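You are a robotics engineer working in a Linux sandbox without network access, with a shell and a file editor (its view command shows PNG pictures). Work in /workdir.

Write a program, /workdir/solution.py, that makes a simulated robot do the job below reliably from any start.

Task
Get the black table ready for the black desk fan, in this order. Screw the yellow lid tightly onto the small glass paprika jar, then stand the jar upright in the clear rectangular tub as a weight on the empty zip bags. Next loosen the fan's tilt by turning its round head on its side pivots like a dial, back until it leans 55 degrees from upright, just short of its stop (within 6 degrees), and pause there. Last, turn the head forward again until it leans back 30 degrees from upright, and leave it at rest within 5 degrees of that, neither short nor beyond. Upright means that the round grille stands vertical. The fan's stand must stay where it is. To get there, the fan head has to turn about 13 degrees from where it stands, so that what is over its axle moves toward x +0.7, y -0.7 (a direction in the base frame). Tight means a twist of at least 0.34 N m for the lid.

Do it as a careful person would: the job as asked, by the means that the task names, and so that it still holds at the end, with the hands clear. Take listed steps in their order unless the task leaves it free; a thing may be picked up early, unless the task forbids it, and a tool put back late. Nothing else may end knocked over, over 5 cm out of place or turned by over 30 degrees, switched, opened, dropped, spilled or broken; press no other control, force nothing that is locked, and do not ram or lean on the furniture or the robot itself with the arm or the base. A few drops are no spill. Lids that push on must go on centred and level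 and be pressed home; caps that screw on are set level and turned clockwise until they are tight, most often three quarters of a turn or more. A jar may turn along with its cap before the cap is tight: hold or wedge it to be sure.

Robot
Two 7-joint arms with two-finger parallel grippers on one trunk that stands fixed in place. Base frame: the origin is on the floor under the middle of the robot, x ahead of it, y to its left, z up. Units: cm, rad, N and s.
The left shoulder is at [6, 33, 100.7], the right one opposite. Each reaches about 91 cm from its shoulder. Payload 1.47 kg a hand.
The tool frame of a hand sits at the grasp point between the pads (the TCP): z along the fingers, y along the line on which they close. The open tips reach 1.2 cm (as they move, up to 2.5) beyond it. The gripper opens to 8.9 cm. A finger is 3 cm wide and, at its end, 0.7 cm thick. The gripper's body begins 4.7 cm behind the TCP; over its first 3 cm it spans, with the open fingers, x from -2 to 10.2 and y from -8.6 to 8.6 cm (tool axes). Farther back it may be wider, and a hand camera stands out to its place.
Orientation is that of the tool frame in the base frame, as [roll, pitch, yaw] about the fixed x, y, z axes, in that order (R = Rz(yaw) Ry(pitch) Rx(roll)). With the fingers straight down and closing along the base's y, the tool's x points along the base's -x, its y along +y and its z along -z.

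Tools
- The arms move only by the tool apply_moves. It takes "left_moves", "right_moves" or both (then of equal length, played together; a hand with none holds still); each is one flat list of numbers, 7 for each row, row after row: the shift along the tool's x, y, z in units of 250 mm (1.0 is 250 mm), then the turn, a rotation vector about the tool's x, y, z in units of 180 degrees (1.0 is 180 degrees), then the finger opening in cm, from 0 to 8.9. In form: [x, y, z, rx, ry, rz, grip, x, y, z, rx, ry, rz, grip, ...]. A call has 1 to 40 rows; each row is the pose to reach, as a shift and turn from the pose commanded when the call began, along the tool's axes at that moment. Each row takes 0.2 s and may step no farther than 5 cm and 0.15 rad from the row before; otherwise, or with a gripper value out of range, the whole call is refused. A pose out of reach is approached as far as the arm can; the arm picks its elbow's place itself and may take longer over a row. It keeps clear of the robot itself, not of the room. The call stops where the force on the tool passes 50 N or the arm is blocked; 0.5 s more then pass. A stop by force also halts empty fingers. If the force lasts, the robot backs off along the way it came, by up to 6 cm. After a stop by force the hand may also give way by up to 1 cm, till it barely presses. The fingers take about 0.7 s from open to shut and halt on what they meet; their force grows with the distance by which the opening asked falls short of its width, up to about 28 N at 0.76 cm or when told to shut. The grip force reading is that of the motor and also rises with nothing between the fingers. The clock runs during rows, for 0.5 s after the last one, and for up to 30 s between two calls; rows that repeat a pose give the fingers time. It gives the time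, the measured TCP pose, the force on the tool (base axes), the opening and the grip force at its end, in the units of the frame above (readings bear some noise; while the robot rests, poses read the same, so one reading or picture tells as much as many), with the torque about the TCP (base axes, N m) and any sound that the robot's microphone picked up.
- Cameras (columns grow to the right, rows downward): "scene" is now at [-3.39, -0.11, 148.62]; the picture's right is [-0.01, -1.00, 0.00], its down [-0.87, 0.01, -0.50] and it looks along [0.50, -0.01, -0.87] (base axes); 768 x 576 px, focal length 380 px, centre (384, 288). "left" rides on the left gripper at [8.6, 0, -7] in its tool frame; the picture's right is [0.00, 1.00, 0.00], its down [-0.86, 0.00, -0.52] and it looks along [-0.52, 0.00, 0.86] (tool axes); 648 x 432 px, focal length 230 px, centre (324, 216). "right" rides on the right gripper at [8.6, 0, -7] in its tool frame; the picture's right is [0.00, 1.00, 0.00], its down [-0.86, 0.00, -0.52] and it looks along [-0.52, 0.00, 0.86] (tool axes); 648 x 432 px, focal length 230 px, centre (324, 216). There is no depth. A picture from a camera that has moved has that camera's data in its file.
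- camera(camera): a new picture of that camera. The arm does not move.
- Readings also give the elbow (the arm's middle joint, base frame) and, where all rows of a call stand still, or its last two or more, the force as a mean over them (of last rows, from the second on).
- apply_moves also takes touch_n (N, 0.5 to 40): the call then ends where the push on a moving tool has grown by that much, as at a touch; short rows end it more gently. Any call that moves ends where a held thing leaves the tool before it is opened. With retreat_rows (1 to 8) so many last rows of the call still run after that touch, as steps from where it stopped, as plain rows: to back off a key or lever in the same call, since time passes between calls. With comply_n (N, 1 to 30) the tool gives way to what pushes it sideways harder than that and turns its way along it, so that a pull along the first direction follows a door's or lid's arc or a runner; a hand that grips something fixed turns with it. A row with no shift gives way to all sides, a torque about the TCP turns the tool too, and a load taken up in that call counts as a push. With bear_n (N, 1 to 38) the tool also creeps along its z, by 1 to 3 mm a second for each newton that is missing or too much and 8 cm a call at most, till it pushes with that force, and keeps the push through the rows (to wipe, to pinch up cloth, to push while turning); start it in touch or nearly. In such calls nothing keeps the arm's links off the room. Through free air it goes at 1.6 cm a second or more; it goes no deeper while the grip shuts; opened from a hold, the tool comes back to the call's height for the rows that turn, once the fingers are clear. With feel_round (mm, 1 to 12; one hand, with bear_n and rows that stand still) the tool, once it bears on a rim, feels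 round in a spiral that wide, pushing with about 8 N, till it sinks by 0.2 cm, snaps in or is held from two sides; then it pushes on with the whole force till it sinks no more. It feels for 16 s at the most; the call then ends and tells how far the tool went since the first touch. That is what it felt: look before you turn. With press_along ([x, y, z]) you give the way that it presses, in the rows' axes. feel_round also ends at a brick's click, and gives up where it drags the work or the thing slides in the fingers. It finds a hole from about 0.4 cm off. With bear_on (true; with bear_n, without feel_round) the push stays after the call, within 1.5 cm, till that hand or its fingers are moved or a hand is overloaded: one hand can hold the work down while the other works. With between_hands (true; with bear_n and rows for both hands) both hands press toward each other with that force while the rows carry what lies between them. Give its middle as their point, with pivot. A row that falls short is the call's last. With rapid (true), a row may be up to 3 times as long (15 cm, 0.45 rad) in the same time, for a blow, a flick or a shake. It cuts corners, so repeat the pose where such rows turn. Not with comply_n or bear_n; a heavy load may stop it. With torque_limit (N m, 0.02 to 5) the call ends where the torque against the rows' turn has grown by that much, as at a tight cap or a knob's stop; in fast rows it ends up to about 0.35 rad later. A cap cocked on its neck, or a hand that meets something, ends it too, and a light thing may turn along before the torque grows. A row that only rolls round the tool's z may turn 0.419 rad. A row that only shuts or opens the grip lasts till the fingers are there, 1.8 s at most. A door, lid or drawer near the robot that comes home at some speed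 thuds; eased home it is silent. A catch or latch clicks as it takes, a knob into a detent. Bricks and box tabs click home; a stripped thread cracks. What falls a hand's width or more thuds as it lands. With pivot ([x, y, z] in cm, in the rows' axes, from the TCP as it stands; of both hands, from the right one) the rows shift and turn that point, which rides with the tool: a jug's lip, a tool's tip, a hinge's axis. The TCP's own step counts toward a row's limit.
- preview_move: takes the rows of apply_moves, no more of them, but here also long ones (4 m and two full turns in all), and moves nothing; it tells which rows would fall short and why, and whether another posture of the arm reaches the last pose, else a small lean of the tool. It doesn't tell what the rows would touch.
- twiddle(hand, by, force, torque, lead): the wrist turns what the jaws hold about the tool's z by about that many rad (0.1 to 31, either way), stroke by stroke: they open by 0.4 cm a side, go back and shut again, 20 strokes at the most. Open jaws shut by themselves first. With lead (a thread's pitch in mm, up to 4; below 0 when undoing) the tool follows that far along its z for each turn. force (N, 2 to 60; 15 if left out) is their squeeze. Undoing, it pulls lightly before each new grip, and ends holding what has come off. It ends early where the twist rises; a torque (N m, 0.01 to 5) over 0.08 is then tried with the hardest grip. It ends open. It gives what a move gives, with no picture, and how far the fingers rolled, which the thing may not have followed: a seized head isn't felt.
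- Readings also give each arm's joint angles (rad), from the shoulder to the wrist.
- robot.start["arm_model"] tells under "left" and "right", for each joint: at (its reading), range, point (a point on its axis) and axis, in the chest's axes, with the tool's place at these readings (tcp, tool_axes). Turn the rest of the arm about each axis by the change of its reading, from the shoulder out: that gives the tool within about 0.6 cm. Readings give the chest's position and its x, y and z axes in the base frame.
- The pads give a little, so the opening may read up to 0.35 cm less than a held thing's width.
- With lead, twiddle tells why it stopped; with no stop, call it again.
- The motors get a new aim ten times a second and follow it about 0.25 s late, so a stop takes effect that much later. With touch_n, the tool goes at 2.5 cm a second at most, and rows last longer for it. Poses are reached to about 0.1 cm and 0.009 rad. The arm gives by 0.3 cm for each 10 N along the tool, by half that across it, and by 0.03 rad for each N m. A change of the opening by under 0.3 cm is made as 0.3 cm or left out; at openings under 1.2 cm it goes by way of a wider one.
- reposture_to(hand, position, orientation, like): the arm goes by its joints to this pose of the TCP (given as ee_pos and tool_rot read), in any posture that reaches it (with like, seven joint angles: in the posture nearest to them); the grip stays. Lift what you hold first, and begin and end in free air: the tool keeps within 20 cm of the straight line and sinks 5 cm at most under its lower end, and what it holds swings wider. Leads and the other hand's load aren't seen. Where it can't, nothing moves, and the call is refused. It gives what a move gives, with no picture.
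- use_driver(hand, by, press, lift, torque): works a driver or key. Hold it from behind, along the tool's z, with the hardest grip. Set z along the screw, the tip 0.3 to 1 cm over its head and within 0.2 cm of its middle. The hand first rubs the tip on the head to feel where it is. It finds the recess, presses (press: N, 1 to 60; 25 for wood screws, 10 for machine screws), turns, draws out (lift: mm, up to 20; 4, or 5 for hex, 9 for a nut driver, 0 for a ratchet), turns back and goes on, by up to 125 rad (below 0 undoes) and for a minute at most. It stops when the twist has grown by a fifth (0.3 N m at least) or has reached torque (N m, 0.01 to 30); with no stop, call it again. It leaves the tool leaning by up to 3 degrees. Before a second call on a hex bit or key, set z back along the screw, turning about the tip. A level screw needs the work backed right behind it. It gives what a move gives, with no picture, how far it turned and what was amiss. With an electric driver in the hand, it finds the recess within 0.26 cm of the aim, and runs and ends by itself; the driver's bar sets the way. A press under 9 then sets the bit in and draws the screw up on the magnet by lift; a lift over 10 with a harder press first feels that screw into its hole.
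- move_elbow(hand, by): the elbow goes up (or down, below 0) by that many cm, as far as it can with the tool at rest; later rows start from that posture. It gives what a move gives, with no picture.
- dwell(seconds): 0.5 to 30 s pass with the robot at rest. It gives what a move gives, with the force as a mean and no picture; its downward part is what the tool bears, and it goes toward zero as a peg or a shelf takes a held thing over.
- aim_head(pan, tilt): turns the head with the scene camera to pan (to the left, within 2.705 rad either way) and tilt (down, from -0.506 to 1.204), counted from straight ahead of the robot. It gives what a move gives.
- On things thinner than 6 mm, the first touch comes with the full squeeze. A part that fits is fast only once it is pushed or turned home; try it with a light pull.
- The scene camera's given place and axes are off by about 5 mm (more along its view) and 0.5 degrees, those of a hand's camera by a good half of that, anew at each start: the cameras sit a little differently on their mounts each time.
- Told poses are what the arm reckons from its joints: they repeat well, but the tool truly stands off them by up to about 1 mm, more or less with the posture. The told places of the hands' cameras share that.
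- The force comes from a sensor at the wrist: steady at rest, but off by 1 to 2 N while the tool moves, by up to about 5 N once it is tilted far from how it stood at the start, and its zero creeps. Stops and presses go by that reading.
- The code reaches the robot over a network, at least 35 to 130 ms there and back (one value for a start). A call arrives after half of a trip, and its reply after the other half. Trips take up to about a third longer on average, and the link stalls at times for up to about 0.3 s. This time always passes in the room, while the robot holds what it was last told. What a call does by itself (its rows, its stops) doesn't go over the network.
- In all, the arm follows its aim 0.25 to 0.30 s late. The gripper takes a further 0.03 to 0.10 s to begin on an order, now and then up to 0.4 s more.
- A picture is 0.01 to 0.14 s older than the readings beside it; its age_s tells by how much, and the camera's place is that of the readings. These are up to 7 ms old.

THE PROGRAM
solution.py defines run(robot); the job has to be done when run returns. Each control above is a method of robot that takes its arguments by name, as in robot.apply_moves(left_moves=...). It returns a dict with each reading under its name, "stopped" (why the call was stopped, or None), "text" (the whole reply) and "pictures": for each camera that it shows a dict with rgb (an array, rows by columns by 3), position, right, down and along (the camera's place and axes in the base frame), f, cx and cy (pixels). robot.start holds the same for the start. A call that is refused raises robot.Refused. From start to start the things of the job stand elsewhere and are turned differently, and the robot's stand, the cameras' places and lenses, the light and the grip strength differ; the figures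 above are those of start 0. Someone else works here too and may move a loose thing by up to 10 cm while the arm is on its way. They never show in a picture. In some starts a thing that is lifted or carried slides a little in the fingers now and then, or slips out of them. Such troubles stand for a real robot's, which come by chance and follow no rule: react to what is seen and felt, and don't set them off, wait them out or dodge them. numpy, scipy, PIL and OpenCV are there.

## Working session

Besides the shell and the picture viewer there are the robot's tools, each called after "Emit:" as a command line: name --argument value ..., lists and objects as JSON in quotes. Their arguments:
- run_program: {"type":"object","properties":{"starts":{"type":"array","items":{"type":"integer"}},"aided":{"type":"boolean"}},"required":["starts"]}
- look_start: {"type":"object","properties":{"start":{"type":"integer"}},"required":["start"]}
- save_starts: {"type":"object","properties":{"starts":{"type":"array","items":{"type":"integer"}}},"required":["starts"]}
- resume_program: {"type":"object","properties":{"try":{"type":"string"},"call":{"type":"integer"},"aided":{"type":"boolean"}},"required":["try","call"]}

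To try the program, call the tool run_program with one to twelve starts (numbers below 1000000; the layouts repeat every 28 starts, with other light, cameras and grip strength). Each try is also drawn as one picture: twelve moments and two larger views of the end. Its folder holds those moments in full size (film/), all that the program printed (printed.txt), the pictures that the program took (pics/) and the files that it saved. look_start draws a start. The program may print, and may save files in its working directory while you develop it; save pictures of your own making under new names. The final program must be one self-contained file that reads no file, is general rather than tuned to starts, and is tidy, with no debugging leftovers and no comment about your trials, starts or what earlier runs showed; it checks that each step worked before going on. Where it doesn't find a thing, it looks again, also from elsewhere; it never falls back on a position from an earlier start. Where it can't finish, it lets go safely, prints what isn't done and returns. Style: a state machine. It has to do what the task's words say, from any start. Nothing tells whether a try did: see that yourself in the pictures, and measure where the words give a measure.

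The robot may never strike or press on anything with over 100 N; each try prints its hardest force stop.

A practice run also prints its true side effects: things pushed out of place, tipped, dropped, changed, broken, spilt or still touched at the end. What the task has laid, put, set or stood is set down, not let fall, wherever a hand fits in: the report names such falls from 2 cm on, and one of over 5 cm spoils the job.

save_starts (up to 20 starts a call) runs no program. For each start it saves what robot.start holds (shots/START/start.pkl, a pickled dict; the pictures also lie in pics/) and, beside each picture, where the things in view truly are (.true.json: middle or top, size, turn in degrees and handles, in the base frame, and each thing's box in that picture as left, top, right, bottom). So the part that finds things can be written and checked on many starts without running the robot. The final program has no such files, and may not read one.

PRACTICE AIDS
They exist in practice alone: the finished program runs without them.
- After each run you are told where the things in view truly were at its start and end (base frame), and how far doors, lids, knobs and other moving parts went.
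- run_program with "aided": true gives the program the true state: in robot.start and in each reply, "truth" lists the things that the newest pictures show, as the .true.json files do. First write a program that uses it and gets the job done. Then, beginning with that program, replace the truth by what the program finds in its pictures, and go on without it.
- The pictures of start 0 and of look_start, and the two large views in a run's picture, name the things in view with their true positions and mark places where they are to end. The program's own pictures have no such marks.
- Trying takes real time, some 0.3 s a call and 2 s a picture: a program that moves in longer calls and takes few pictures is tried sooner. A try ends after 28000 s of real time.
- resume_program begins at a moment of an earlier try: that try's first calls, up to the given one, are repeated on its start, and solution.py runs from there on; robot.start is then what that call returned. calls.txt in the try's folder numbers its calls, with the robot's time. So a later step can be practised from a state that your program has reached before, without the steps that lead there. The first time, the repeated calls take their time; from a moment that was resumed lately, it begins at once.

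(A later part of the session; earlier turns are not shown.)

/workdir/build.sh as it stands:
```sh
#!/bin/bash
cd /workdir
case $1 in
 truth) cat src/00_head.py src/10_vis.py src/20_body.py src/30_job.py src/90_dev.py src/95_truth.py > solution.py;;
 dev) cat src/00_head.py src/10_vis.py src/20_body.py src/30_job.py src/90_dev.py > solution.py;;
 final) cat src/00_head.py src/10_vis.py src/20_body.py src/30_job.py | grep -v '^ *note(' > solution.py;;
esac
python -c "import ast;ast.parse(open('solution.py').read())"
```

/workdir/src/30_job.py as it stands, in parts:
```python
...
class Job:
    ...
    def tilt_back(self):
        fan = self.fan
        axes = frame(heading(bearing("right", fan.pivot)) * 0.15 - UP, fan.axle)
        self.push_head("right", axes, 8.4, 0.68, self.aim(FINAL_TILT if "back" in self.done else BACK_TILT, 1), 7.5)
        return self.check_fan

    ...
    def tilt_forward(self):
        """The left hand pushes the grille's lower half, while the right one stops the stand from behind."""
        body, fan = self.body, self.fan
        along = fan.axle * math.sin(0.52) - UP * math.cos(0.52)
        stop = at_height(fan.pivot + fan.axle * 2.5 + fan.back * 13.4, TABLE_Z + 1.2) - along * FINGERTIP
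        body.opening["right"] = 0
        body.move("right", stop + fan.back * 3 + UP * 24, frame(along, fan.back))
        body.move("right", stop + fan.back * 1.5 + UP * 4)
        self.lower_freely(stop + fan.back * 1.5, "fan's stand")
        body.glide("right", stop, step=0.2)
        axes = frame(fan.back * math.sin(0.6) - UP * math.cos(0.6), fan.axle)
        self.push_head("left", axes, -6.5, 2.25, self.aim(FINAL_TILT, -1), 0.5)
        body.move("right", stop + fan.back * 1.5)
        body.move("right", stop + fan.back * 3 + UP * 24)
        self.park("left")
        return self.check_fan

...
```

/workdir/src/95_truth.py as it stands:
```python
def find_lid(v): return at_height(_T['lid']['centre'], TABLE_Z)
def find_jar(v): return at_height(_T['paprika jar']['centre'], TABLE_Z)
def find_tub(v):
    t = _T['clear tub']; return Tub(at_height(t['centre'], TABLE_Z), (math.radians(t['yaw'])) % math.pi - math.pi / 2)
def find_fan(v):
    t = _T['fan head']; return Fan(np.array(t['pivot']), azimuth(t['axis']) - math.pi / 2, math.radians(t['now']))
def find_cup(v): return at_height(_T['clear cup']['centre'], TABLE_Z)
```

```bash
cd /workdir; python rep.py runs/020_*; for r in runs/020_*; do grep -h 'depth\|calibrated' $r/log.txt | tr -s ' \n' ' '; echo; done; grep -h 'push\|   fan' runs/020_start4/log.txt | grep -v 'move/\|push_head' | cut -c4-60 | tr -s ' ' | tr '\n' ';'; echo;  grep -A14 'set_grip r.* w 3\.' runs/016_start45/log.txt | cut -c1-200 | head -14; sed -n '27,33p' runs/016_start45/calls.txt; grep -A12 'STATE bring_lid' runs/020_start45/log.txt | cut -c1-120
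```

```text
020_start101 nominal | seat-0.14 tw0.50/6 fan40.97 fan53.98 fan29.85 | tub=0.35 fan=0.32 surveyS0.23=0.32
020_start4 survey calibrate locate_jar pick_lid bring_lid hold_jar seat_lid screw_lid tighten_lid pick_jar place_jar check_fan tilt_back check_fan pause tilt_forward check_fan tilt_back check_fan finish | seat-0.11 tw0.50/6 fan42.17 fan54.03 fan27.27 fan29.17 | 
020_start45 nominal | seat-0.03 tw0.50/6 fan42.17 fan53.86 fan28.99 | surveyS0.23=0.32
020_start5 nominal | seat0.02 tw0.50/6 fan42.17 fan54.15 fan31.23 | 
 calibrated [ 40.01 -17.93 72. ] [0.1 0.13 0. ] 0.01 depth 3.0 0.46 depth 3.0 0.51 depth 3.15 0.47 
 calibrated [ 39.98 -22.97 72. ] [ 0. -0.04 0. ] 0.01 depth 2.75 0.56 depth 2.8 0.58 depth 2.85 0.61 
 calibrated [ 40.01 -17.97 72. ] [0.18 0.3 0. ] 0.01 depth 2.55 0.57 depth 2.15 0.71 depth 2.2 0.61 
 calibrated [ 39.97 -17.95 72. ] [-0.38 0.12 0. ] 0.01 depth 2.45 0.65 depth 2.4 0.61 depth 2.4 0.62 
fan [ 62.8 -24.4 -0.8 42.97] 0.36;fan [ 62.64 -24.1 -0.79 42.17] 0.47;push 40.8 [ 0.1 -0.3 -0.4] 42.0;push 41.4 [ 0.7 -1.7 -3.1] 42.0;push 42.5 [ 2.3 -1.8 -5.8] 42.4;push 45.0 [ 1.8 -1.9 -6.1] 44.4;push 46.3 [ 1.8 -1.8 -6.4] 45.8;push 48.3 [ 1.4 -1.3 -6.6] 47.9;push 50.4 [ 1.7 -1.3 -6.3] 50.0;push 52.0 [ 1. -2.1 -6.7] 51.7;push 54.0 [ 0.7 -1.2 -6.8] 53.6;push 54.9 [ 0.2 -0.9 -7.2] 54.4;fan [ 62.5 -24.06 -0.82 54.03] 0.55;push 56.6 [ 0.2 -0.2 0. ] 54.4;push 55.7 [ 1.7 -2.5 -2.8] 54.3;push 55.4 [ 4.1 -4.6 -6.5] 54.2;push 53.9 [ 3.9 -4.1 -7.2] 52.6;push 50.6 [ 3.2 -3.6 -6.3] 49.3;push 48.5 [ 3.6 -4.1 -7.1] 47.0;push 45.5 [ 3.2 -3.7 -6.4] 44.0;push 43.0 [ 3.4 -4. -6.1] 41.5;push 40.5 [ 3.9 -4.4 -6.7] 38.8;push 38.0 [ 3.5 -4.1 -6.7] 35.8;push 35.9 [ 3.6 -4.6 -6.7] 33.8;push 33.5 [ 3.8 -4.7 -6.5] 31.2;push 30.5 [ 4.2 -4.6 -6.3] 27.8;push 30.5 [ 4.1 -4.5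 -6.2] 27.7;push 29.4 [ 4.4 -4.8 -6. ] 26.6;fan [ 62.56 -23.96 -0.8 27.27] 0.43;push 25.6 [-0.4 -0.3 -0.8] 26.6;push 26.3 [ 2.2 -0.9 -3. ] 26.7;push 28.1 [ 2.5 -1.6 -5.8] 26.9;push 29.5 [ 2.3 -1.1 -5.9] 27.8;push 30.2 [ 2.6 -1.5 -6.4] 28.5;fan [ 62.8 -24.26 -0.79 29.17] 0.43;
28 hold_still/set_grip r  [39.97, -18.03, 74.62] yaw -0.50 F [0.1, -0.2, 0.0] Mz -0.01 w 3.91 
29 pic 029_pick_lid_right
30 move/pick_lid r  [39.97, -17.98, 92.04] yaw -0.50 F [-0.1, 0.3, -0.1] Mz 0.01 w 3.91 
      T lid [40.0, -18.0, 90.3] 0 -90.0
STATE hold_jar
side 0.46893851588951285 1.0499999999999998 2.1084571333227724
31 move/hold_jar r  [54.22, -14.3, 93.5] yaw -0.02 F [-0.3, -0.3, 0.2] Mz 0.01 w 0.0 STOP stopped in row 5 (right hand): the held thing left the tool; the commanded pose is now the measured one heard:
      T lid [57.7, -13.3, 72.9] 0 -108.0
SETBACK the right hand was stopped: stopped in row 5 (right hand): the held thing left the tool; the commanded pose is now the measured one
32 _run_code/_run_module_as_main r {'seconds': 2} [54.2, -14.28, 93.52] yaw -0.01 F [-0.4, -0.1, -0.2] Mz 0.01 w 0.0 
33 pic 033_hold_jar_scene
34 pic 034_hold_jar_left
35 pic 035_hold_jar_right
36 hold_still/set_grip l  [24.0, 50.01, 113.01] yaw 0.30 F [0.0, 0.3, -0.2] Mz 0.0 w 7.0 
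27 52.4 s camera
28 54.2 s apply_moves
29 54.3 s camera
30 56.2 s apply_moves
31 57.8 s apply_moves
32 60.4 s dwell
33 60.5 s camera
STATE bring_lid
33 rise/bring_lid r  [39.88, -17.93, 86.68] yaw -0.18 F [-0.1, -0.4, -0.4] Mz 0.01 w 3.84  
      T lid [39.9, -17.9, 85.0] 0 -90.0
34 move/bring_lid r  [56.29, 0.17, 89.96] yaw 1.07 F [-0.6, -0.4, 0.6] Mz 0.0 w 3.84  
      T lid [56.3, 0.2, 88.6] 0 -17.0
STATE hold_jar
35 move/hold_jar l  [46.76, -4.7, 93.25] yaw 0.47 F [0.6, 0.6, 0.3] Mz -0.05 w 7.0  
      T lid [56.3, 0.1, 88.6] 0 -17.0
36 pic 036_hold_jar_right
   pinpoint [56.13  0.14 72.  ] 0.63 0.2
37 move/hold_jar l  [50.42, -2.93, 77.33] yaw 0.47 F [0.0, -0.1, 0.0] Mz 0.0 w 7.0  
38 pic 038_hold_jar_right
   pinpoint [56.11  0.14 72.  ] 0.61 0.2
```

```bash
cd /workdir; sed -i 's/8\.4, 0\.68,/8.4, 0.58,/; s/-6\.5, 2\.25,/-6.5, 2.37,/' src/30_job.py; ./build.sh dev
```

```text
(no output)
```

Emit:
run_program --starts '[56,58,59,63,64,65,66,68,70,71,76,78]' --aided true

```text
start 56: the program ran to its end; ended at 294 s after 165 calls; force stops 0; side effects: none; picture: runs/021_start56/film.png
truly, at the start (base frame, cm): paprika jar middle [44.4, -13.2, 77.0], turned -164.0 degrees; clear tub middle [41.1, 11.7, 75.2], turned 106.0 degrees; fan head middle [62.9, -24.3, 82.2], turned to 42.0 degrees (shut 0.0, open 60.0); clear cup middle [62.7, 3.6, 79.5], turned -90.0 degrees; box front flap middle [66.2, 25.1, 92.7], turned to -0.0 degrees (shut 0.0, open 170.0); glove pack middle [68.3, 25.2, 92.2], its own corners [[59.0, 29.7, 86.6], [62.0, 17.1, 86.6], [81.7, 21.7, 93.1], [78.8, 34.4, 93.1]], 84% lying open; zip bag middle [45.4, -3.7, 72.1]; zip bag middle [46.2, 12.0, 72.6]; zip bag middle [46.1, 12.4, 72.4]; zip bag middle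 [41.4, 10.5, 72.7]; zip bag middle [43.9, 13.0, 72.5]; fan rotor middle [62.7, -24.1, 82.5], turned to -0.0 degrees (shut 0.0, open 360.0); zip bag middle [41.5, 11.9, 72.6]; zip bag middle [37.8, 9.3, 72.5]; zip bag middle [37.1, 8.8, 72.4]; box back flap middle [75.7, 27.3, 92.7], turned to -0.0 degrees (shut 0.0, open 170.0)
truly, at the end (base frame, cm): paprika jar middle [40.7, 11.1, 77.6], turned -141.0 degrees; clear tub middle [41.1, 11.7, 75.2], turned 106.0 degrees; fan head middle [62.9, -24.4, 82.3], turned to 30.0 degrees (shut 0.0, open 60.0); snack bag middle [35.4, 61.6, 92.8], turned -65.0 degrees; snack bag middle [41.7, 53.0, 94.4], turned 88.0 degrees; snack bag middle [35.6, 67.1, 95.6], turned -20.0 degrees; snack bag middle [32.2, 60.8, 88.3], turned 90.0 degrees; snack bag middle [41.3, 55.3, 89.5], turned -34.0 degrees; snack bag middle [37.0, 56.0, 86.3], turned 144.0 degrees; snack bag middle [46.5, 57.7, 93.1], turned -115.0 degrees; snack bag middle [35.2, 69.2, 90.5], turned -82.0 degrees; snack bag middle [49.3, 63.0, 97.0], turned 47.0 degrees; snack bag middle [40.5, 71.9, 92.4], turned 40.0 degrees; snack bag middle [34.8, 70.8, 87.0], turned -14.0 degrees; fan rotor middle [62.7, -24.1, 82.5], turned to 0.0 degrees (shut 0.0, open 360.0); snack bag middle [37.9, 58.0, 81.0], turned 40.0 degrees
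truly, parts that move: fan head turns from 0 (shut) to 60 (open) degrees: 42 at the start, 30 to 55 on the way, 30 at the end; box front flap turns from 0 (shut) to 170 (open) degrees: -0 at the start, -0 to -0 on the way, -0 at the end; fan rotor turns from 0 (shut) to 360 (open) degrees: -0 at the start, -0 to -0 on the way, 0 at the end; box back flap turns from 0 (shut) to 170 (open) degrees: -0 at the start, -0 to -0 on the way, -0 at the end; fan switch slides from 0 (shut) to 14 (open) mm: 0 at the start, 0 to 0 on the way, 0 at the end
All done.

start 58: the program ran to its end; ended at 408 s after 190 calls; force stops 0; side effects: tub was pushed out of place; picture: runs/021_start58/film.png
truly, at the start (base frame, cm): paprika jar middle [46.3, -10.6, 77.0], turned 117.0 degrees; clear tub middle [39.5, 25.6, 75.2], turned -89.0 degrees; fan head middle [62.9, -14.3, 82.2], turned to 42.0 degrees (shut 0.0, open 60.0); fan rotor middle [62.7, -14.1, 82.5], turned to -0.0 degrees (shut 0.0, open 360.0); lid middle [40.0, -13.0, 72.9], turned -90.0 degrees; desk fan middle [65.7, -17.1, 77.7], turned -136.0 degrees; fan switch middle [72.5, -18.1, 74.7], slid to 0.0 (shut 0.0, open 1.4); zip bag middle [45.4, 6.3, 72.1]
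truly, at the end (base frame, cm): paprika jar middle [41.9, 13.1, 77.5], turned 168.0 degrees; clear tub middle [40.9, 17.3, 75.2], turned -81.0 degrees; fan head middle [62.9, -14.3, 82.2], turned to 42.0 degrees (shut 0.0, open 60.0); snack bag middle [41.6, 63.0, 94.4], turned 88.0 degrees; snack bag middle [35.4, 71.6, 92.8], turned -65.0 degrees; snack bag middle [41.3, 65.3, 89.5], turned -34.0 degrees; snack bag middle [32.1, 70.8, 88.3], turned 90.0 degrees; snack bag middle [37.0, 66.0, 86.3], turned 144.0 degrees; snack bag middle [46.5, 67.7, 93.1], turned -115.0 degrees; snack bag middle [49.3, 73.1, 97.0], turned 47.0 degrees; snack bag middle [37.9, 68.0, 81.0], turned 40.0 degrees; snack bag middle [46.6, 63.9, 82.3], turned -120.0 degrees; pink bowl middle [38.8, 47.0, 76.4], turned -90.0 degrees; fan rotor middle [62.7, -14.1, 82.5], turned to -0.0 degrees (shut 0.0, open 360.0); snack bag middle [43.9, 71.5, 84.6], turned -153.0 degrees; macaroni puff middle [32.3, 51.4, 73.2], turned -11.0 degrees
truly, parts that move: fan head turns from 0 (shut) to 60 (open) degrees: 42 at the start, 42 to 42 on the way, 42 at the end; fan rotor turns from 0 (shut) to 360 (open) degrees: -0 at the start, -0 to -0 on the way, -0 at the end; fan switch slides from 0 (shut) to 14 (open) mm: 0 at the start, 0 to 0 on the way, 0 at the end; box front flap turns from 0 (shut) to 170 (open) degrees: -0 at the start, -0 to -0 on the way, -0 at the end
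place_jar: the tub is not in sight
place_jar: the right hand was stopped: stopped in row 13 (right hand): the held thing left the tool; the commanded pose is now the measured one
place_jar: the jar did not come down on the bags
NOT DONE: the jar does not stand in the tub; NOT DONE: the fan's head has not paused at 55 degrees; NOT DONE: the fan's head is not left at 30 degrees

start 59: the program ran to its end; ended at 318 s after 166 calls; force stops 0; side effects: none; picture: runs/021_start59/film.png
truly, at the start (base frame, cm): paprika jar middle [47.1, -16.3, 77.0], turned 140.0 degrees; clear tub middle [39.5, 20.6, 75.2], turned -89.0 degrees; fan head middle [62.9, -19.3, 82.2], turned to 42.0 degrees (shut 0.0, open 60.0); fan rotor middle [62.7, -19.1, 82.5], turned to -0.0 degrees (shut 0.0, open 360.0); lid middle [40.0, -18.0, 72.9], turned -90.0 degrees; zip bag middle [36.4, 20.0, 72.5]; zip bag middle [45.4, 1.3, 72.1]; zip bag middle [39.0, 20.5, 72.6]
truly, at the end (base frame, cm): paprika jar middle [39.3, 20.8, 77.6], turned 26.0 degrees; clear tub middle [39.5, 20.6, 75.2], turned -89.0 degrees; fan head middle [63.0, -19.4, 82.3], turned to 31.5 degrees (shut 0.0, open 60.0); snack bag middle [41.6, 58.0, 94.4], turned 88.0 degrees; snack bag middle [41.3, 60.3, 89.5], turned -34.0 degrees; snack bag middle [37.0, 61.0, 86.3], turned 144.0 degrees; snack bag middle [46.5, 62.7, 93.1], turned -115.0 degrees; snack bag middle [37.9, 63.0, 81.0], turned 40.0 degrees; fan rotor middle [62.7, -19.1, 82.5], turned to 0.0 degrees (shut 0.0, open 360.0); snack bag middle [43.9, 66.5, 84.6], turned -153.0 degrees; snack bag middle [46.6, 58.9, 82.3], turned -120.0 degrees; snack bag middle [50.0, 69.3, 89.7], turned -10.0 degrees; macaroni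 puff middle [32.3, 46.4, 73.2], turned -11.0 degrees; macaroni puff middle [32.9, 47.8, 73.1], turned -103.0 degrees; pink bowl middle [38.8, 42.0, 76.4], turned -90.0 degrees; macaroni puff middle [32.3, 44.9, 73.1], turned 83.0 degrees
truly, parts that move: fan head turns from 0 (shut) to 60 (open) degrees: 42 at the start, 31.5 to 55.6 on the way, 31.5 at the end; fan rotor turns from 0 (shut) to 360 (open) degrees: -0 at the start, -0 to -0 on the way, 0 at the end; box front flap turns from 0 (shut) to 170 (open) degrees: -0 at the start, -0 to -0 on the way, -0 at the end; fan switch slides from 0 (shut) to 14 (open) mm: 0 at the start, 0 to 0 on the way, 0 at the end
All done.

start 63: the program ran to its end; ended at 346 s after 184 calls; force stops 0; side effects: none; picture: runs/021_start63/film.png
truly, at the start (base frame, cm): paprika jar middle [42.1, -27.1, 77.0], turned -129.0 degrees; clear tub middle [34.5, 15.6, 75.2], turned -89.0 degrees; fan head middle [57.9, -24.3, 82.2], turned to 42.0 degrees (shut 0.0, open 60.0); fan rotor middle [57.7, -24.1, 82.5], turned to -0.0 degrees (shut 0.0, open 360.0); lid middle [35.0, -23.0, 72.9], turned -90.0 degrees; desk fan middle [60.7, -27.1, 77.7], turned -136.0 degrees; box front flap middle [61.2, 25.1, 92.7], turned to -0.0 degrees (shut 0.0, open 170.0); clear cup middle [57.7, 3.6, 79.5], turned -90.0 degrees; zip bag middle [34.0, 15.5, 72.6]; zip bag middle [31.4, 15.0, 72.5]; zip bag middle [40.4, -3.7, 72.1]; zip bag middle [29.5, 16.6, 72.6]; zip bag middle [29.4, 16.2, 72.4]; zip bag middle [34.5, 16.8, 72.7]; glove pack middle [63.3, 25.2, 92.2], its own corners [[54.0, 29.7, 86.6], [57.0, 17.1, 86.6], [76.7, 21.7, 93.1], [73.8, 34.4, 93.1]], 84% lying open; zip bag middle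 [38.3, 17.1, 72.5]
truly, at the end (base frame, cm): paprika jar middle [35.5, 16.0, 77.6], turned 87.0 degrees; clear tub middle [34.5, 15.6, 75.2], turned -89.0 degrees; fan head middle [58.0, -24.4, 82.3], turned to 30.3 degrees (shut 0.0, open 60.0); snack bag middle [36.7, 53.0, 94.4], turned 88.0 degrees; snack bag middle [30.4, 61.6, 92.8], turned -65.0 degrees; snack bag middle [36.3, 55.3, 89.5], turned -34.0 degrees; snack bag middle [27.2, 60.8, 88.3], turned 90.0 degrees; snack bag middle [41.5, 57.7, 93.1], turned -115.0 degrees; snack bag middle [32.0, 56.0, 86.3], turned 144.0 degrees; snack bag middle [44.3, 63.0, 97.0], turned 47.0 degrees; fan rotor middle [57.7, -24.1, 82.5], turned to -0.0 degrees (shut 0.0, open 360.0); snack bag middle [45.3, 67.9, 93.9], turned -26.0 degrees; snack bag middle [38.9, 61.5, 84.6], turned -153.0 degrees; snack bag middle [45.1, 64.3, 89.7], turned -10.0 degrees; snack bag middle [32.9, 58.0, 81.0], turned 40.0 degrees; snack bag middle [41.6, 53.9, 82.3], turned -120.0 degrees
truly, parts that move: fan head turns from 0 (shut) to 60 (open) degrees: 42 at the start, 30.3 to 55.3 on the way, 30.3 at the end; fan rotor turns from 0 (shut) to 360 (open) degrees: -0 at the start, -0 to -0 on the way, -0 at the end; box front flap turns from 0 (shut) to 170 (open) degrees: -0 at the start, -0 to -0 on the way, -0 at the end; fan switch slides from 0 (shut) to 14 (open) mm: 0 at the start, 0 to 0 on the way, 0 at the end
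pick_lid: reposture_to was refused: it found no way there; nothing moved
All done.

start 64: the program ran to its end; ended at 307 s after 166 calls; force stops 0; side effects: none; picture: runs/021_start64/film.png
truly, at the start (base frame, cm): paprika jar middle [36.3, -6.2, 77.0], turned 149.0 degrees; clear tub middle [39.5, 25.6, 75.2], turned -89.0 degrees; fan head middle [62.9, -14.3, 82.2], turned to 42.0 degrees (shut 0.0, open 60.0); fan rotor middle [62.7, -14.1, 82.5], turned to -0.0 degrees (shut 0.0, open 360.0); lid middle [40.0, -13.0, 72.9], turned -90.0 degrees; zip bag middle [45.4, 6.3, 72.1]; clear cup middle [62.7, 13.6, 79.5], turned -90.0 degrees; zip bag middle [39.0, 25.5, 72.6]; zip bag middle [36.4, 25.0, 72.5]; desk fan middle [65.7, -17.1, 77.7], turned -136.0 degrees; zip bag middle [39.5, 26.8, 72.7]; zip bag middle [34.4, 26.2, 72.4]; zip bag middle [34.5, 26.6, 72.6]; zip bag middle [43.3, 27.1, 72.5]; zip bag middle [44.0, 27.4, 72.4]; box front flap middle [66.2, 35.1, 92.7], turned to -0.0 degrees (shut 0.0, open 170.0)
truly, at the end (base frame, cm): paprika jar middle [39.8, 26.1, 77.6], turned 136.0 degrees; clear tub middle [39.5, 25.6, 75.2], turned -89.0 degrees; fan head middle [62.9, -14.3, 82.3], turned to 31.1 degrees (shut 0.0, open 60.0); snack bag middle [41.7, 63.0, 94.4], turned 88.0 degrees; snack bag middle [41.3, 65.3, 89.5], turned -34.0 degrees; snack bag middle [32.2, 70.8, 88.3], turned 90.0 degrees; snack bag middle [37.0, 66.0, 86.3], turned 144.0 degrees; snack bag middle [46.5, 67.7, 93.1], turned -115.0 degrees; snack bag middle [49.3, 73.0, 97.0], turned 47.0 degrees; snack bag middle [37.9, 68.0, 81.0], turned 40.0 degrees; snack bag middle [46.6, 63.9, 82.3], turned -120.0 degrees; pink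 bowl middle [38.8, 47.0, 76.4], turned -90.0 degrees; fan rotor middle [62.7, -14.0, 82.5], turned to 0.0 degrees (shut 0.0, open 360.0); snack bag middle [43.9, 71.5, 84.6], turned -153.0 degrees; macaroni puff middle [32.3, 51.4, 73.2], turned -11.0 degrees; macaroni puff middle [32.0, 48.4, 73.1], turned -79.0 degrees
truly, parts that move: fan head turns from 0 (shut) to 60 (open) degrees: 42 at the start, 31.1 to 54.9 on the way, 31.1 at the end; fan rotor turns from 0 (shut) to 360 (open) degrees: -0 at the start, -0 to -0 on the way, 0 at the end; box front flap turns from 0 (shut) to 170 (open) degrees: -0 at the start, -0 to -0 on the way, -0 at the end; fan switch slides from 0 (shut) to 14 (open) mm: 0 at the start, 0 to 0 on the way, 0 at the end
All done.

start 65: the program ran to its end; ended at 340 s after 167 calls; force stops 0; side effects: none; picture: runs/021_start65/film.png
truly, at the start (base frame, cm): paprika jar middle [43.4, -28.3, 77.0], turned 81.0 degrees; clear tub middle [34.5, 15.6, 75.2], turned -89.0 degrees; fan head middle [57.9, -24.3, 82.2], turned to 42.0 degrees (shut 0.0, open 60.0); clear cup middle [57.7, 3.6, 79.5], turned -90.0 degrees; box front flap middle [61.2, 25.1, 92.7], turned to -0.0 degrees (shut 0.0, open 170.0); glove pack middle [63.3, 25.2, 92.2], its own corners [[54.0, 29.7, 86.6], [57.0, 17.1, 86.6], [76.7, 21.7, 93.1], [73.8, 34.4, 93.1]], 84% lying open; fan rotor middle [57.7, -24.1, 82.5], turned to -0.0 degrees (shut 0.0, open 360.0); zip bag middle [40.4, -3.7, 72.1]; lid middle [35.0, -23.0, 72.9], turned -90.0 degrees; box back flap middle [70.7, 27.3, 92.7], turned to -0.0 degrees (shut 0.0, open 170.0); zip bag middle [38.3, 17.1, 72.5]; zip bag middle [39.0, 17.4, 72.4]; zip bag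 middle [34.0, 15.5, 72.6]; zip bag middle [34.5, 16.8, 72.7]; zip bag middle [31.4, 15.0, 72.5]; zip bag middle [29.4, 16.2, 72.4]
truly, at the end (base frame, cm): paprika jar middle [34.7, 16.0, 77.6], turned -58.0 degrees; clear tub middle [34.5, 15.6, 75.2], turned -89.0 degrees; fan head middle [58.0, -24.4, 82.3], turned to 29.4 degrees (shut 0.0, open 60.0); snack bag middle [36.7, 53.0, 94.4], turned 88.0 degrees; snack bag middle [30.4, 61.6, 92.8], turned -65.0 degrees; snack bag middle [36.3, 55.3, 89.5], turned -34.0 degrees; snack bag middle [27.2, 60.8, 88.3], turned 90.0 degrees; snack bag middle [41.5, 57.7, 93.1], turned -115.0 degrees; snack bag middle [32.0, 56.0, 86.3], turned 144.0 degrees; snack bag middle [44.3, 63.0, 97.0], turned 47.0 degrees; fan rotor middle [57.7, -24.1, 82.5], turned to -0.0 degrees (shut 0.0, open 360.0); snack bag middle [45.3, 67.9, 93.9], turned -26.0 degrees; snack bag middle [38.9, 61.5, 84.6], turned -153.0 degrees; snack bag middle [45.1, 64.3, 89.7], turned -10.0 degrees; snack bag middle [32.9, 58.0, 81.0], turned 40.0 degrees; snack bag middle [41.6, 53.9, 82.3], turned -120.0 degrees
truly, parts that move: fan head turns from 0 (shut) to 60 (open) degrees: 42 at the start, 29.4 to 55.7 on the way, 29.4 at the end; box front flap turns from 0 (shut) to 170 (open) degrees: -0 at the start, -0 to -0 on the way, -0 at the end; fan rotor turns from 0 (shut) to 360 (open) degrees: -0 at the start, -0 to -0 on the way, -0 at the end; box back flap turns from 0 (shut) to 170 (open) degrees: -0 at the start, -0 to -0 on the way, -0 at the end; fan switch slides from 0 (shut) to 14 (open) mm: 0 at the start, 0 to 0 on the way, 0 at the end
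All done.

start 66: the program ran to its end; ended at 299 s after 164 calls; force stops 0; side effects: none; picture: runs/021_start66/film.png
truly, at the start (base frame, cm): paprika jar middle [37.8, -23.7, 77.0], turned 93.0 degrees; clear tub middle [39.5, 20.6, 75.2], turned -89.0 degrees; fan head middle [62.9, -19.3, 82.2], turned to 42.0 degrees (shut 0.0, open 60.0); clear cup middle [62.7, 8.6, 79.5], turned -90.0 degrees; box front flap middle [66.2, 30.1, 92.7], turned to -0.0 degrees (shut 0.0, open 170.0); glove pack middle [68.3, 30.3, 92.2], its own corners [[59.0, 34.7, 86.6], [61.9, 22.1, 86.6], [81.7, 26.7, 93.1], [78.7, 39.4, 93.1]], 84% lying open; fan rotor middle [62.7, -19.1, 82.5], turned to -0.0 degrees (shut 0.0, open 360.0); lid middle [40.0, -18.0, 72.9], turned -90.0 degrees; zip bag middle [45.4, 1.3, 72.1]; box back flap middle [75.7, 32.3, 92.7], turned to -0.0 degrees (shut 0.0, open 170.0); zip bag middle [43.2, 22.1, 72.5]; zip bag middle [39.0, 20.5, 72.6]; zip bag middle [44.0, 22.4, 72.4]; zip bag middle [39.5, 21.8, 72.7]; zip bag middle [36.4, 20.0, 72.5]
truly, at the end (base frame, cm): paprika jar middle [38.9, 20.9, 77.6], turned 111.0 degrees; clear tub middle [39.5, 20.6, 75.2], turned -89.0 degrees; fan head middle [63.0, -19.4, 82.3], turned to 28.9 degrees (shut 0.0, open 60.0); snack bag middle [41.6, 58.0, 94.4], turned 88.0 degrees; snack bag middle [32.1, 65.8, 88.3], turned 90.0 degrees; snack bag middle [41.3, 60.3, 89.5], turned -34.0 degrees; snack bag middle [37.0, 61.0, 86.3], turned 144.0 degrees; snack bag middle [46.5, 62.7, 93.1], turned -115.0 degrees; snack bag middle [49.3, 68.1, 97.0], turned 47.0 degrees; snack bag middle [37.9, 63.0, 81.0], turned 40.0 degrees; fan rotor middle [62.8, -19.1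, 82.5], turned to 0.0 degrees (shut 0.0, open 360.0); snack bag middle [43.9, 66.5, 84.6], turned -153.0 degrees; snack bag middle [46.6, 58.9, 82.3], turned -120.0 degrees; snack bag middle [50.0, 69.3, 89.7], turned -10.0 degrees; macaroni puff middle [32.3, 46.4, 73.2], turned -11.0 degrees; macaroni puff middle [32.9, 47.8, 73.1], turned -103.0 degrees
truly, parts that move: fan head turns from 0 (shut) to 60 (open) degrees: 42 at the start, 28.9 to 56.2 on the way, 28.9 at the end; box front flap turns from 0 (shut) to 170 (open) degrees: -0 at the start, -0 to -0 on the way, -0 at the end; fan rotor turns from 0 (shut) to 360 (open) degrees: -0 at the start, -0 to -0 on the way, 0 at the end; box back flap turns from 0 (shut) to 170 (open) degrees: -0 at the start, -0 to -0 on the way, -0 at the end; fan switch slides from 0 (shut) to 14 (open) mm: 0 at the start, 0 to 0 on the way, 0 at the end
All done.

start 68: the program ran to its end; ended at 341 s after 169 calls; force stops 0; side effects: none; picture: runs/021_start68/film.png
truly, at the start (base frame, cm): paprika jar middle [40.6, -10.5, 77.0], turned -67.0 degrees; clear tub middle [41.1, 15.4, 75.2], turned 99.0 degrees; fan head middle [62.9, -19.3, 82.2], turned to 42.0 degrees (shut 0.0, open 60.0); fan rotor middle [62.7, -19.1, 82.5], turned to -0.0 degrees (shut 0.0, open 360.0); lid middle [40.0, -18.0, 72.9], turned -90.0 degrees; desk fan middle [65.7, -22.1, 77.7], turned -136.0 degrees; fan switch middle [72.5, -23.1, 74.7], slid to 0.0 (shut 0.0, open 1.4); zip bag middle [36.8, 13.1, 72.4]; zip bag middle [37.6, 13.4, 72.5]; zip bag middle [41.2, 14.3, 72.7]; zip bag middle [45.4, 1.3, 72.1]; zip bag middle [41.6, 15.6, 72.6]
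truly, at the end (base frame, cm): paprika jar middle [41.6, 16.0, 77.6], turned -53.0 degrees; clear tub middle [41.1, 15.5, 75.2], turned 99.0 degrees; fan head middle [63.0, -19.3, 82.3], turned to 29.7 degrees (shut 0.0, open 60.0); snack bag middle [41.6, 58.0, 94.4], turned 88.0 degrees; snack bag middle [35.4, 66.6, 92.8], turned -65.0 degrees; snack bag middle [35.6, 72.1, 95.6], turned -20.0 degrees; snack bag middle [32.1, 65.8, 88.3], turned 90.0 degrees; snack bag middle [41.3, 60.3, 89.5], turned -34.0 degrees; snack bag middle [37.0, 61.0, 86.3], turned 144.0 degrees; snack bag middle [46.5, 62.7, 93.1], turned -115.0 degrees; snack bag middle [35.2, 74.2, 90.5], turned -82.0 degrees; snack bag middle [49.3, 68.1, 97.0], turned 47.0 degrees; snack bag middle [37.9, 63.0, 81.0], turned 40.0 degrees; snack bag middle [40.5, 76.9, 92.4], turned 40.0 degrees; fan rotor middle [62.7, -19.1, 82.5], turned to -0.0 degrees (shut 0.0, open 360.0); snack bag middle [34.8, 75.8, 87.0], turned -14.0 degrees
truly, parts that move: fan head turns from 0 (shut) to 60 (open) degrees: 42 at the start, 29.7 to 54.7 on the way, 29.7 at the end; fan rotor turns from 0 (shut) to 360 (open) degrees: -0 at the start, -0 to -0 on the way, -0 at the end; fan switch slides from 0 (shut) to 14 (open) mm: 0 at the start, 0 to 0 on the way, 0 at the end; box front flap turns from 0 (shut) to 170 (open) degrees: -0 at the start, -0 to -0 on the way, -0 at the end
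All done.

start 70: the program ran to its end; ended at 314 s after 166 calls; force stops 0; side effects: none; picture: runs/021_start70/film.png
truly, at the start (base frame, cm): paprika jar middle [46.3, -10.9, 77.0], turned 112.0 degrees; clear tub middle [46.2, 17.2, 75.2], turned 78.0 degrees; fan head middle [67.9, -19.3, 82.2], turned to 42.0 degrees (shut 0.0, open 60.0); zip bag middle [41.3, 16.5, 72.4]; zip bag middle [42.2, 16.6, 72.5]; zip bag middle [45.9, 16.0, 72.7]; zip bag middle [46.7, 17.2, 72.6]; zip bag middle [50.4, 1.3, 72.1]; zip bag middle [50.8, 15.1, 72.6]; zip bag middle [49.3, 17.1, 72.5]; zip bag middle [51.0, 15.5, 72.4]; lid middle [45.0, -18.0, 72.9], turned -90.0 degrees; clear cup middle [67.7, 8.6, 79.5], turned -90.0 degrees; fan rotor middle [67.7, -19.1, 82.5], turned to -0.0 degrees (shut 0.0, open 360.0); box front flap middle [71.2, 30.1, 92.7], turned to -0.0 degrees (shut 0.0, open 170.0); macaroni puff middle [43.6, 33.6, 73.1], turned 69.0 degrees
truly, at the end (base frame, cm): paprika jar middle [46.5, 16.8, 77.6], turned 101.0 degrees; clear tub middle [46.2, 17.2, 75.2], turned 78.0 degrees; fan head middle [68.0, -19.4, 82.3], turned to 31.7 degrees (shut 0.0, open 60.0); snack bag middle [40.4, 66.6, 92.8], turned -65.0 degrees; snack bag middle [46.7, 58.0, 94.4], turned 88.0 degrees; snack bag middle [40.6, 72.1, 95.6], turned -20.0 degrees; snack bag middle [37.2, 65.8, 88.3], turned 90.0 degrees; snack bag middle [46.3, 60.3, 89.5], turned -34.0 degrees; snack bag middle [42.0, 61.0, 86.3], turned 144.0 degrees; snack bag middle [51.5, 62.7, 93.1], turned -115.0 degrees; snack bag middle [40.2, 74.2, 90.5], turned -82.0 degrees; snack bag middle [54.3, 68.0, 97.0], turned 47.0 degrees; snack bag middle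 [39.8, 75.8, 87.0], turned -14.0 degrees; snack bag middle [42.9, 63.0, 81.0], turned 40.0 degrees; snack bag middle [45.5, 76.9, 92.4], turned 40.0 degrees; fan rotor middle [67.7, -19.1, 82.5], turned to -0.0 degrees (shut 0.0, open 360.0)
truly, parts that move: fan head turns from 0 (shut) to 60 (open) degrees: 42 at the start, 31.7 to 54.7 on the way, 31.7 at the end; fan rotor turns from 0 (shut) to 360 (open) degrees: -0 at the start, -0 to -0 on the way, -0 at the end; box front flap turns from 0 (shut) to 170 (open) degrees: -0 at the start, -0 to -0 on the way, -0 at the end; fan switch slides from 0 (shut) to 14 (open) mm: 0 at the start, 0 to 0 on the way, 0 at the end
All done.

start 71: the program ran to its end; ended at 337 s after 187 calls; force stops 0; side effects: none; picture: runs/021_start71/film.png
truly, at the start (base frame, cm): paprika jar middle [39.5, -2.4, 77.0], turned 93.0 degrees; clear tub middle [39.5, 25.6, 75.2], turned -89.0 degrees; fan head middle [62.9, -14.3, 82.2], turned to 42.0 degrees (shut 0.0, open 60.0); fan rotor middle [62.7, -14.1, 82.5], turned to -0.0 degrees (shut 0.0, open 360.0); lid middle [40.0, -13.0, 72.9], turned -90.0 degrees; zip bag middle [45.4, 6.3, 72.1]; clear cup middle [62.7, 13.6, 79.5], turned -90.0 degrees; zip bag middle [39.0, 25.5, 72.6]; zip bag middle [36.4, 25.0, 72.5]; zip bag middle [39.5, 26.8, 72.7]; zip bag middle [34.4, 26.2, 72.4]; zip bag middle [34.5, 26.6, 72.6]; zip bag middle [43.3, 27.1, 72.5]; zip bag middle [44.0, 27.4, 72.4]; box front flap middle [66.2, 35.1, 92.7], turned to -0.0 degrees (shut 0.0, open 170.0); desk fan middle [65.7, -17.1, 77.7], turned -136.0 degrees
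truly, at the end (base frame, cm): paprika jar middle [39.2, 25.6, 77.6], turned 83.0 degrees; clear tub middle [39.5, 25.6, 75.2], turned -89.0 degrees; fan head middle [62.9, -14.3, 82.3], turned to 29.6 degrees (shut 0.0, open 60.0); snack bag middle [41.7, 63.0, 94.4], turned 88.0 degrees; snack bag middle [41.3, 65.3, 89.5], turned -34.0 degrees; snack bag middle [37.0, 66.0, 86.3], turned 144.0 degrees; snack bag middle [46.5, 67.7, 93.1], turned -115.0 degrees; snack bag middle [37.9, 68.0, 81.0], turned 40.0 degrees; snack bag middle [46.6, 63.9, 82.3], turned -120.0 degrees; pink bowl middle [38.8, 47.0, 76.4], turned -90.0 degrees; fan rotor middle [62.6, -14.0, 82.5], turned to -0.0 degrees (shut 0.0, open 360.0); macaroni puff middle [32.3, 51.4, 73.2], turned -11.0 degrees; macaroni puff middle [32.0, 48.4, 73.1], turned -79.0 degrees; macaroni puff middle [32.3, 49.9, 73.1], turned 83.0 degrees; macaroni puff middle [32.9, 52.8, 73.1], turned -103.0 degrees; macaroni puff middle [33.9, 50.9, 73.2], turned 49.0 degrees
truly, parts that move: fan head turns from 0 (shut) to 60 (open) degrees: 42 at the start, 29.6 to 55.4 on the way, 29.6 at the end; fan rotor turns from 0 (shut) to 360 (open) degrees: -0 at the start, -0 to -0 on the way, -0 at the end; box front flap turns from 0 (shut) to 170 (open) degrees: -0 at the start, -0 to -0 on the way, -0 at the end; fan switch slides from 0 (shut) to 14 (open) mm: 0 at the start, 0 to 0 on the way, 0 at the end
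pick_lid: reposture_to was refused: it found no way there; nothing moved
All done.

start 76: the program did not end by itself; ended at 22 s after 10 calls; force stops 0; side effects: none; picture: runs/021_start76/film.png
truly, at the start (base frame, cm): paprika jar middle [32.1, -19.4, 77.0], turned -109.0 degrees; clear tub middle [35.8, 21.5, 75.2], turned -104.0 degrees; fan head middle [57.9, -14.3, 82.2], turned to 42.0 degrees (shut 0.0, open 60.0); fan rotor middle [57.7, -14.1, 82.5], turned to -0.0 degrees (shut 0.0, open 360.0); clear cup middle [57.7, 13.6, 79.5], turned -90.0 degrees; lid middle [35.0, -13.0, 72.9], turned -90.0 degrees; zip bag middle [40.4, 6.3, 72.1]; desk fan middle [60.7, -17.1, 77.7], turned -136.0 degrees; box front flap middle [61.2, 35.1, 92.7], turned to -0.0 degrees (shut 0.0, open 170.0); fan switch middle [67.5, -18.1, 74.7], slid to 0.0 (shut 0.0, open 1.4); zip bag middle [35.4, 21.5, 72.6]; zip bag middle [39.9, 22.0, 72.5]; zip bag middle [40.7, 22.0, 72.4]; zip bag middle [36.2, 22.6, 72.7]; zip bag middle [32.7, 21.7, 72.5]; glove pack middle [63.3, 35.2, 92.2], its own corners [[54.0, 39.7, 86.6], [57.0, 27.1, 86.6], [76.7, 31.7, 93.1], [73.8, 44.4, 93.1]], 84% lying open
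truly, at the end (base frame, cm): paprika jar middle [32.1, -19.4, 77.0], turned -109.0 degrees; clear tub middle [35.8, 21.5, 75.2], turned -104.0 degrees; fan head middle [57.9, -14.3, 82.2], turned to 42.0 degrees (shut 0.0, open 60.0); snack bag middle [36.7, 63.0, 94.4], turned 88.0 degrees; lid middle [35.0, -13.0, 72.9], turned -90.0 degrees; fan rotor middle [57.7, -14.1, 82.5], turned to -0.0 degrees (shut 0.0, open 360.0); snack bag middle [36.3, 65.3, 89.5], turned -34.0 degrees; snack bag middle [41.5, 67.7, 93.1], turned -115.0 degrees; snack bag middle [32.0, 66.0, 86.3], turned 144.0 degrees; zip bag middle [40.4, 6.3, 72.1]; snack bag middle [41.6, 63.9, 82.3], turned -120.0 degrees; snack bag middle [32.9, 68.0, 81.0], turned 40.0 degrees; pink bowl middle [33.8, 47.0, 76.4], turned -90.0 degrees; macaroni puff middle [27.3, 51.4, 73.2], turned -11.0 degrees; macaroni puff middle [27.3, 49.9, 73.1], turned 83.0 degrees; macaroni puff middle [27.0, 48.4, 73.1], turned -79.0 degrees
truly, parts that move: fan head turns from 0 (shut) to 60 (open) degrees: 42 at the start, 42 to 42 on the way, 42 at the end; fan rotor turns from 0 (shut) to 360 (open) degrees: -0 at the start, -0 to -0 on the way, -0 at the end; box front flap turns from 0 (shut) to 170 (open) degrees: -0 at the start, -0 to -0 on the way, -0 at the end; fan switch slides from 0 (shut) to 14 (open) mm: 0 at the start, 0 to 0 on the way, 0 at the end

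start 78: the program ran to its end; ended at 86 s after 52 calls; force stops 2, the hardest at 85 N; side effects: none; picture: runs/021_start78/film.png
truly, at the start (base frame, cm): paprika jar middle [48.7, -17.0, 77.0], turned -100.0 degrees; clear tub middle [39.5, 20.6, 75.2], turned -89.0 degrees; fan head middle [62.9, -19.3, 82.2], turned to 42.0 degrees (shut 0.0, open 60.0); fan rotor middle [62.7, -19.1, 82.5], turned to -0.0 degrees (shut 0.0, open 360.0); clear cup middle [62.7, 8.6, 79.5], turned -90.0 degrees; lid middle [40.0, -18.0, 72.9], turned -90.0 degrees; zip bag middle [45.4, 1.3, 72.1]; box front flap middle [66.2, 30.1, 92.7], turned to -0.0 degrees (shut 0.0, open 170.0); desk fan middle [65.7, -22.1, 77.7], turned -136.0 degrees; glove pack middle [68.3, 30.3, 92.2], its own corners [[59.0, 34.7, 86.6], [61.9, 22.1, 86.6], [81.7, 26.7, 93.1], [78.7, 39.4, 93.1]], 84% lying open; zip bag middle [39.0, 20.5, 72.6]; zip bag middle [43.2, 22.1, 72.5]; zip bag middle [44.0, 22.4, 72.4]; zip bag middle [39.5, 21.8, 72.7]; zip bag middle [36.4, 20.0, 72.5]
truly, at the end (base frame, cm): paprika jar middle [48.7, -17.0, 77.0], turned -100.0 degrees; clear tub middle [39.5, 20.6, 75.2], turned -89.0 degrees; fan head middle [62.9, -19.3, 82.2], turned to 42.0 degrees (shut 0.0, open 60.0); lid middle [37.8, -12.6, 72.9], turned 172.0 degrees; fan rotor middle [62.7, -19.1, 82.5], turned to -0.0 degrees (shut 0.0, open 360.0); zip bag middle [45.4, 1.3, 72.1]; desk fan middle [65.7, -22.1, 77.7], turned -136.0 degrees; clear cup middle [62.7, 8.6, 79.5], turned -90.0 degrees
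truly, parts that move: fan head turns from 0 (shut) to 60 (open) degrees: 42 at the start, 42 to 42 on the way, 42 at the end; fan rotor turns from 0 (shut) to 360 (open) degrees: -0 at the start, -0 to -0 on the way, -0 at the end; box front flap turns from 0 (shut) to 170 (open) degrees: -0 at the start, -0 to -0 on the way, -0 at the end; fan switch slides from 0 (shut) to 14 (open) mm: 0 at the start, 0 to 0 on the way, 0 at the end
hold_jar: the left hand does not reach [ 38.3 -18.3  93.3]
recover: reposture_to was refused: it found no way there; nothing moved
recover: reposture_to was refused: it found no way there; nothing moved
recover: reposture_to was refused: it found no way there; nothing moved
recover: reposture_to was refused: it found no way there; nothing moved
recover: reposture_to was refused: it found no way there; nothing moved
recover: reposture_to was refused: it found no way there; nothing moved
recover: reposture_to was refused: it found no way there; nothing moved
recover: reposture_to was refused: it found no way there; nothing moved
The hands are not clear: reposture_to was refused: it found no way there; nothing moved
NOT DONE: the lid is not screwed tight; NOT DONE: the jar does not stand in the tub; NOT DONE: the fan's head has not paused at 55 degrees; NOT DONE: the fan's head is not left at 30 degrees
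```

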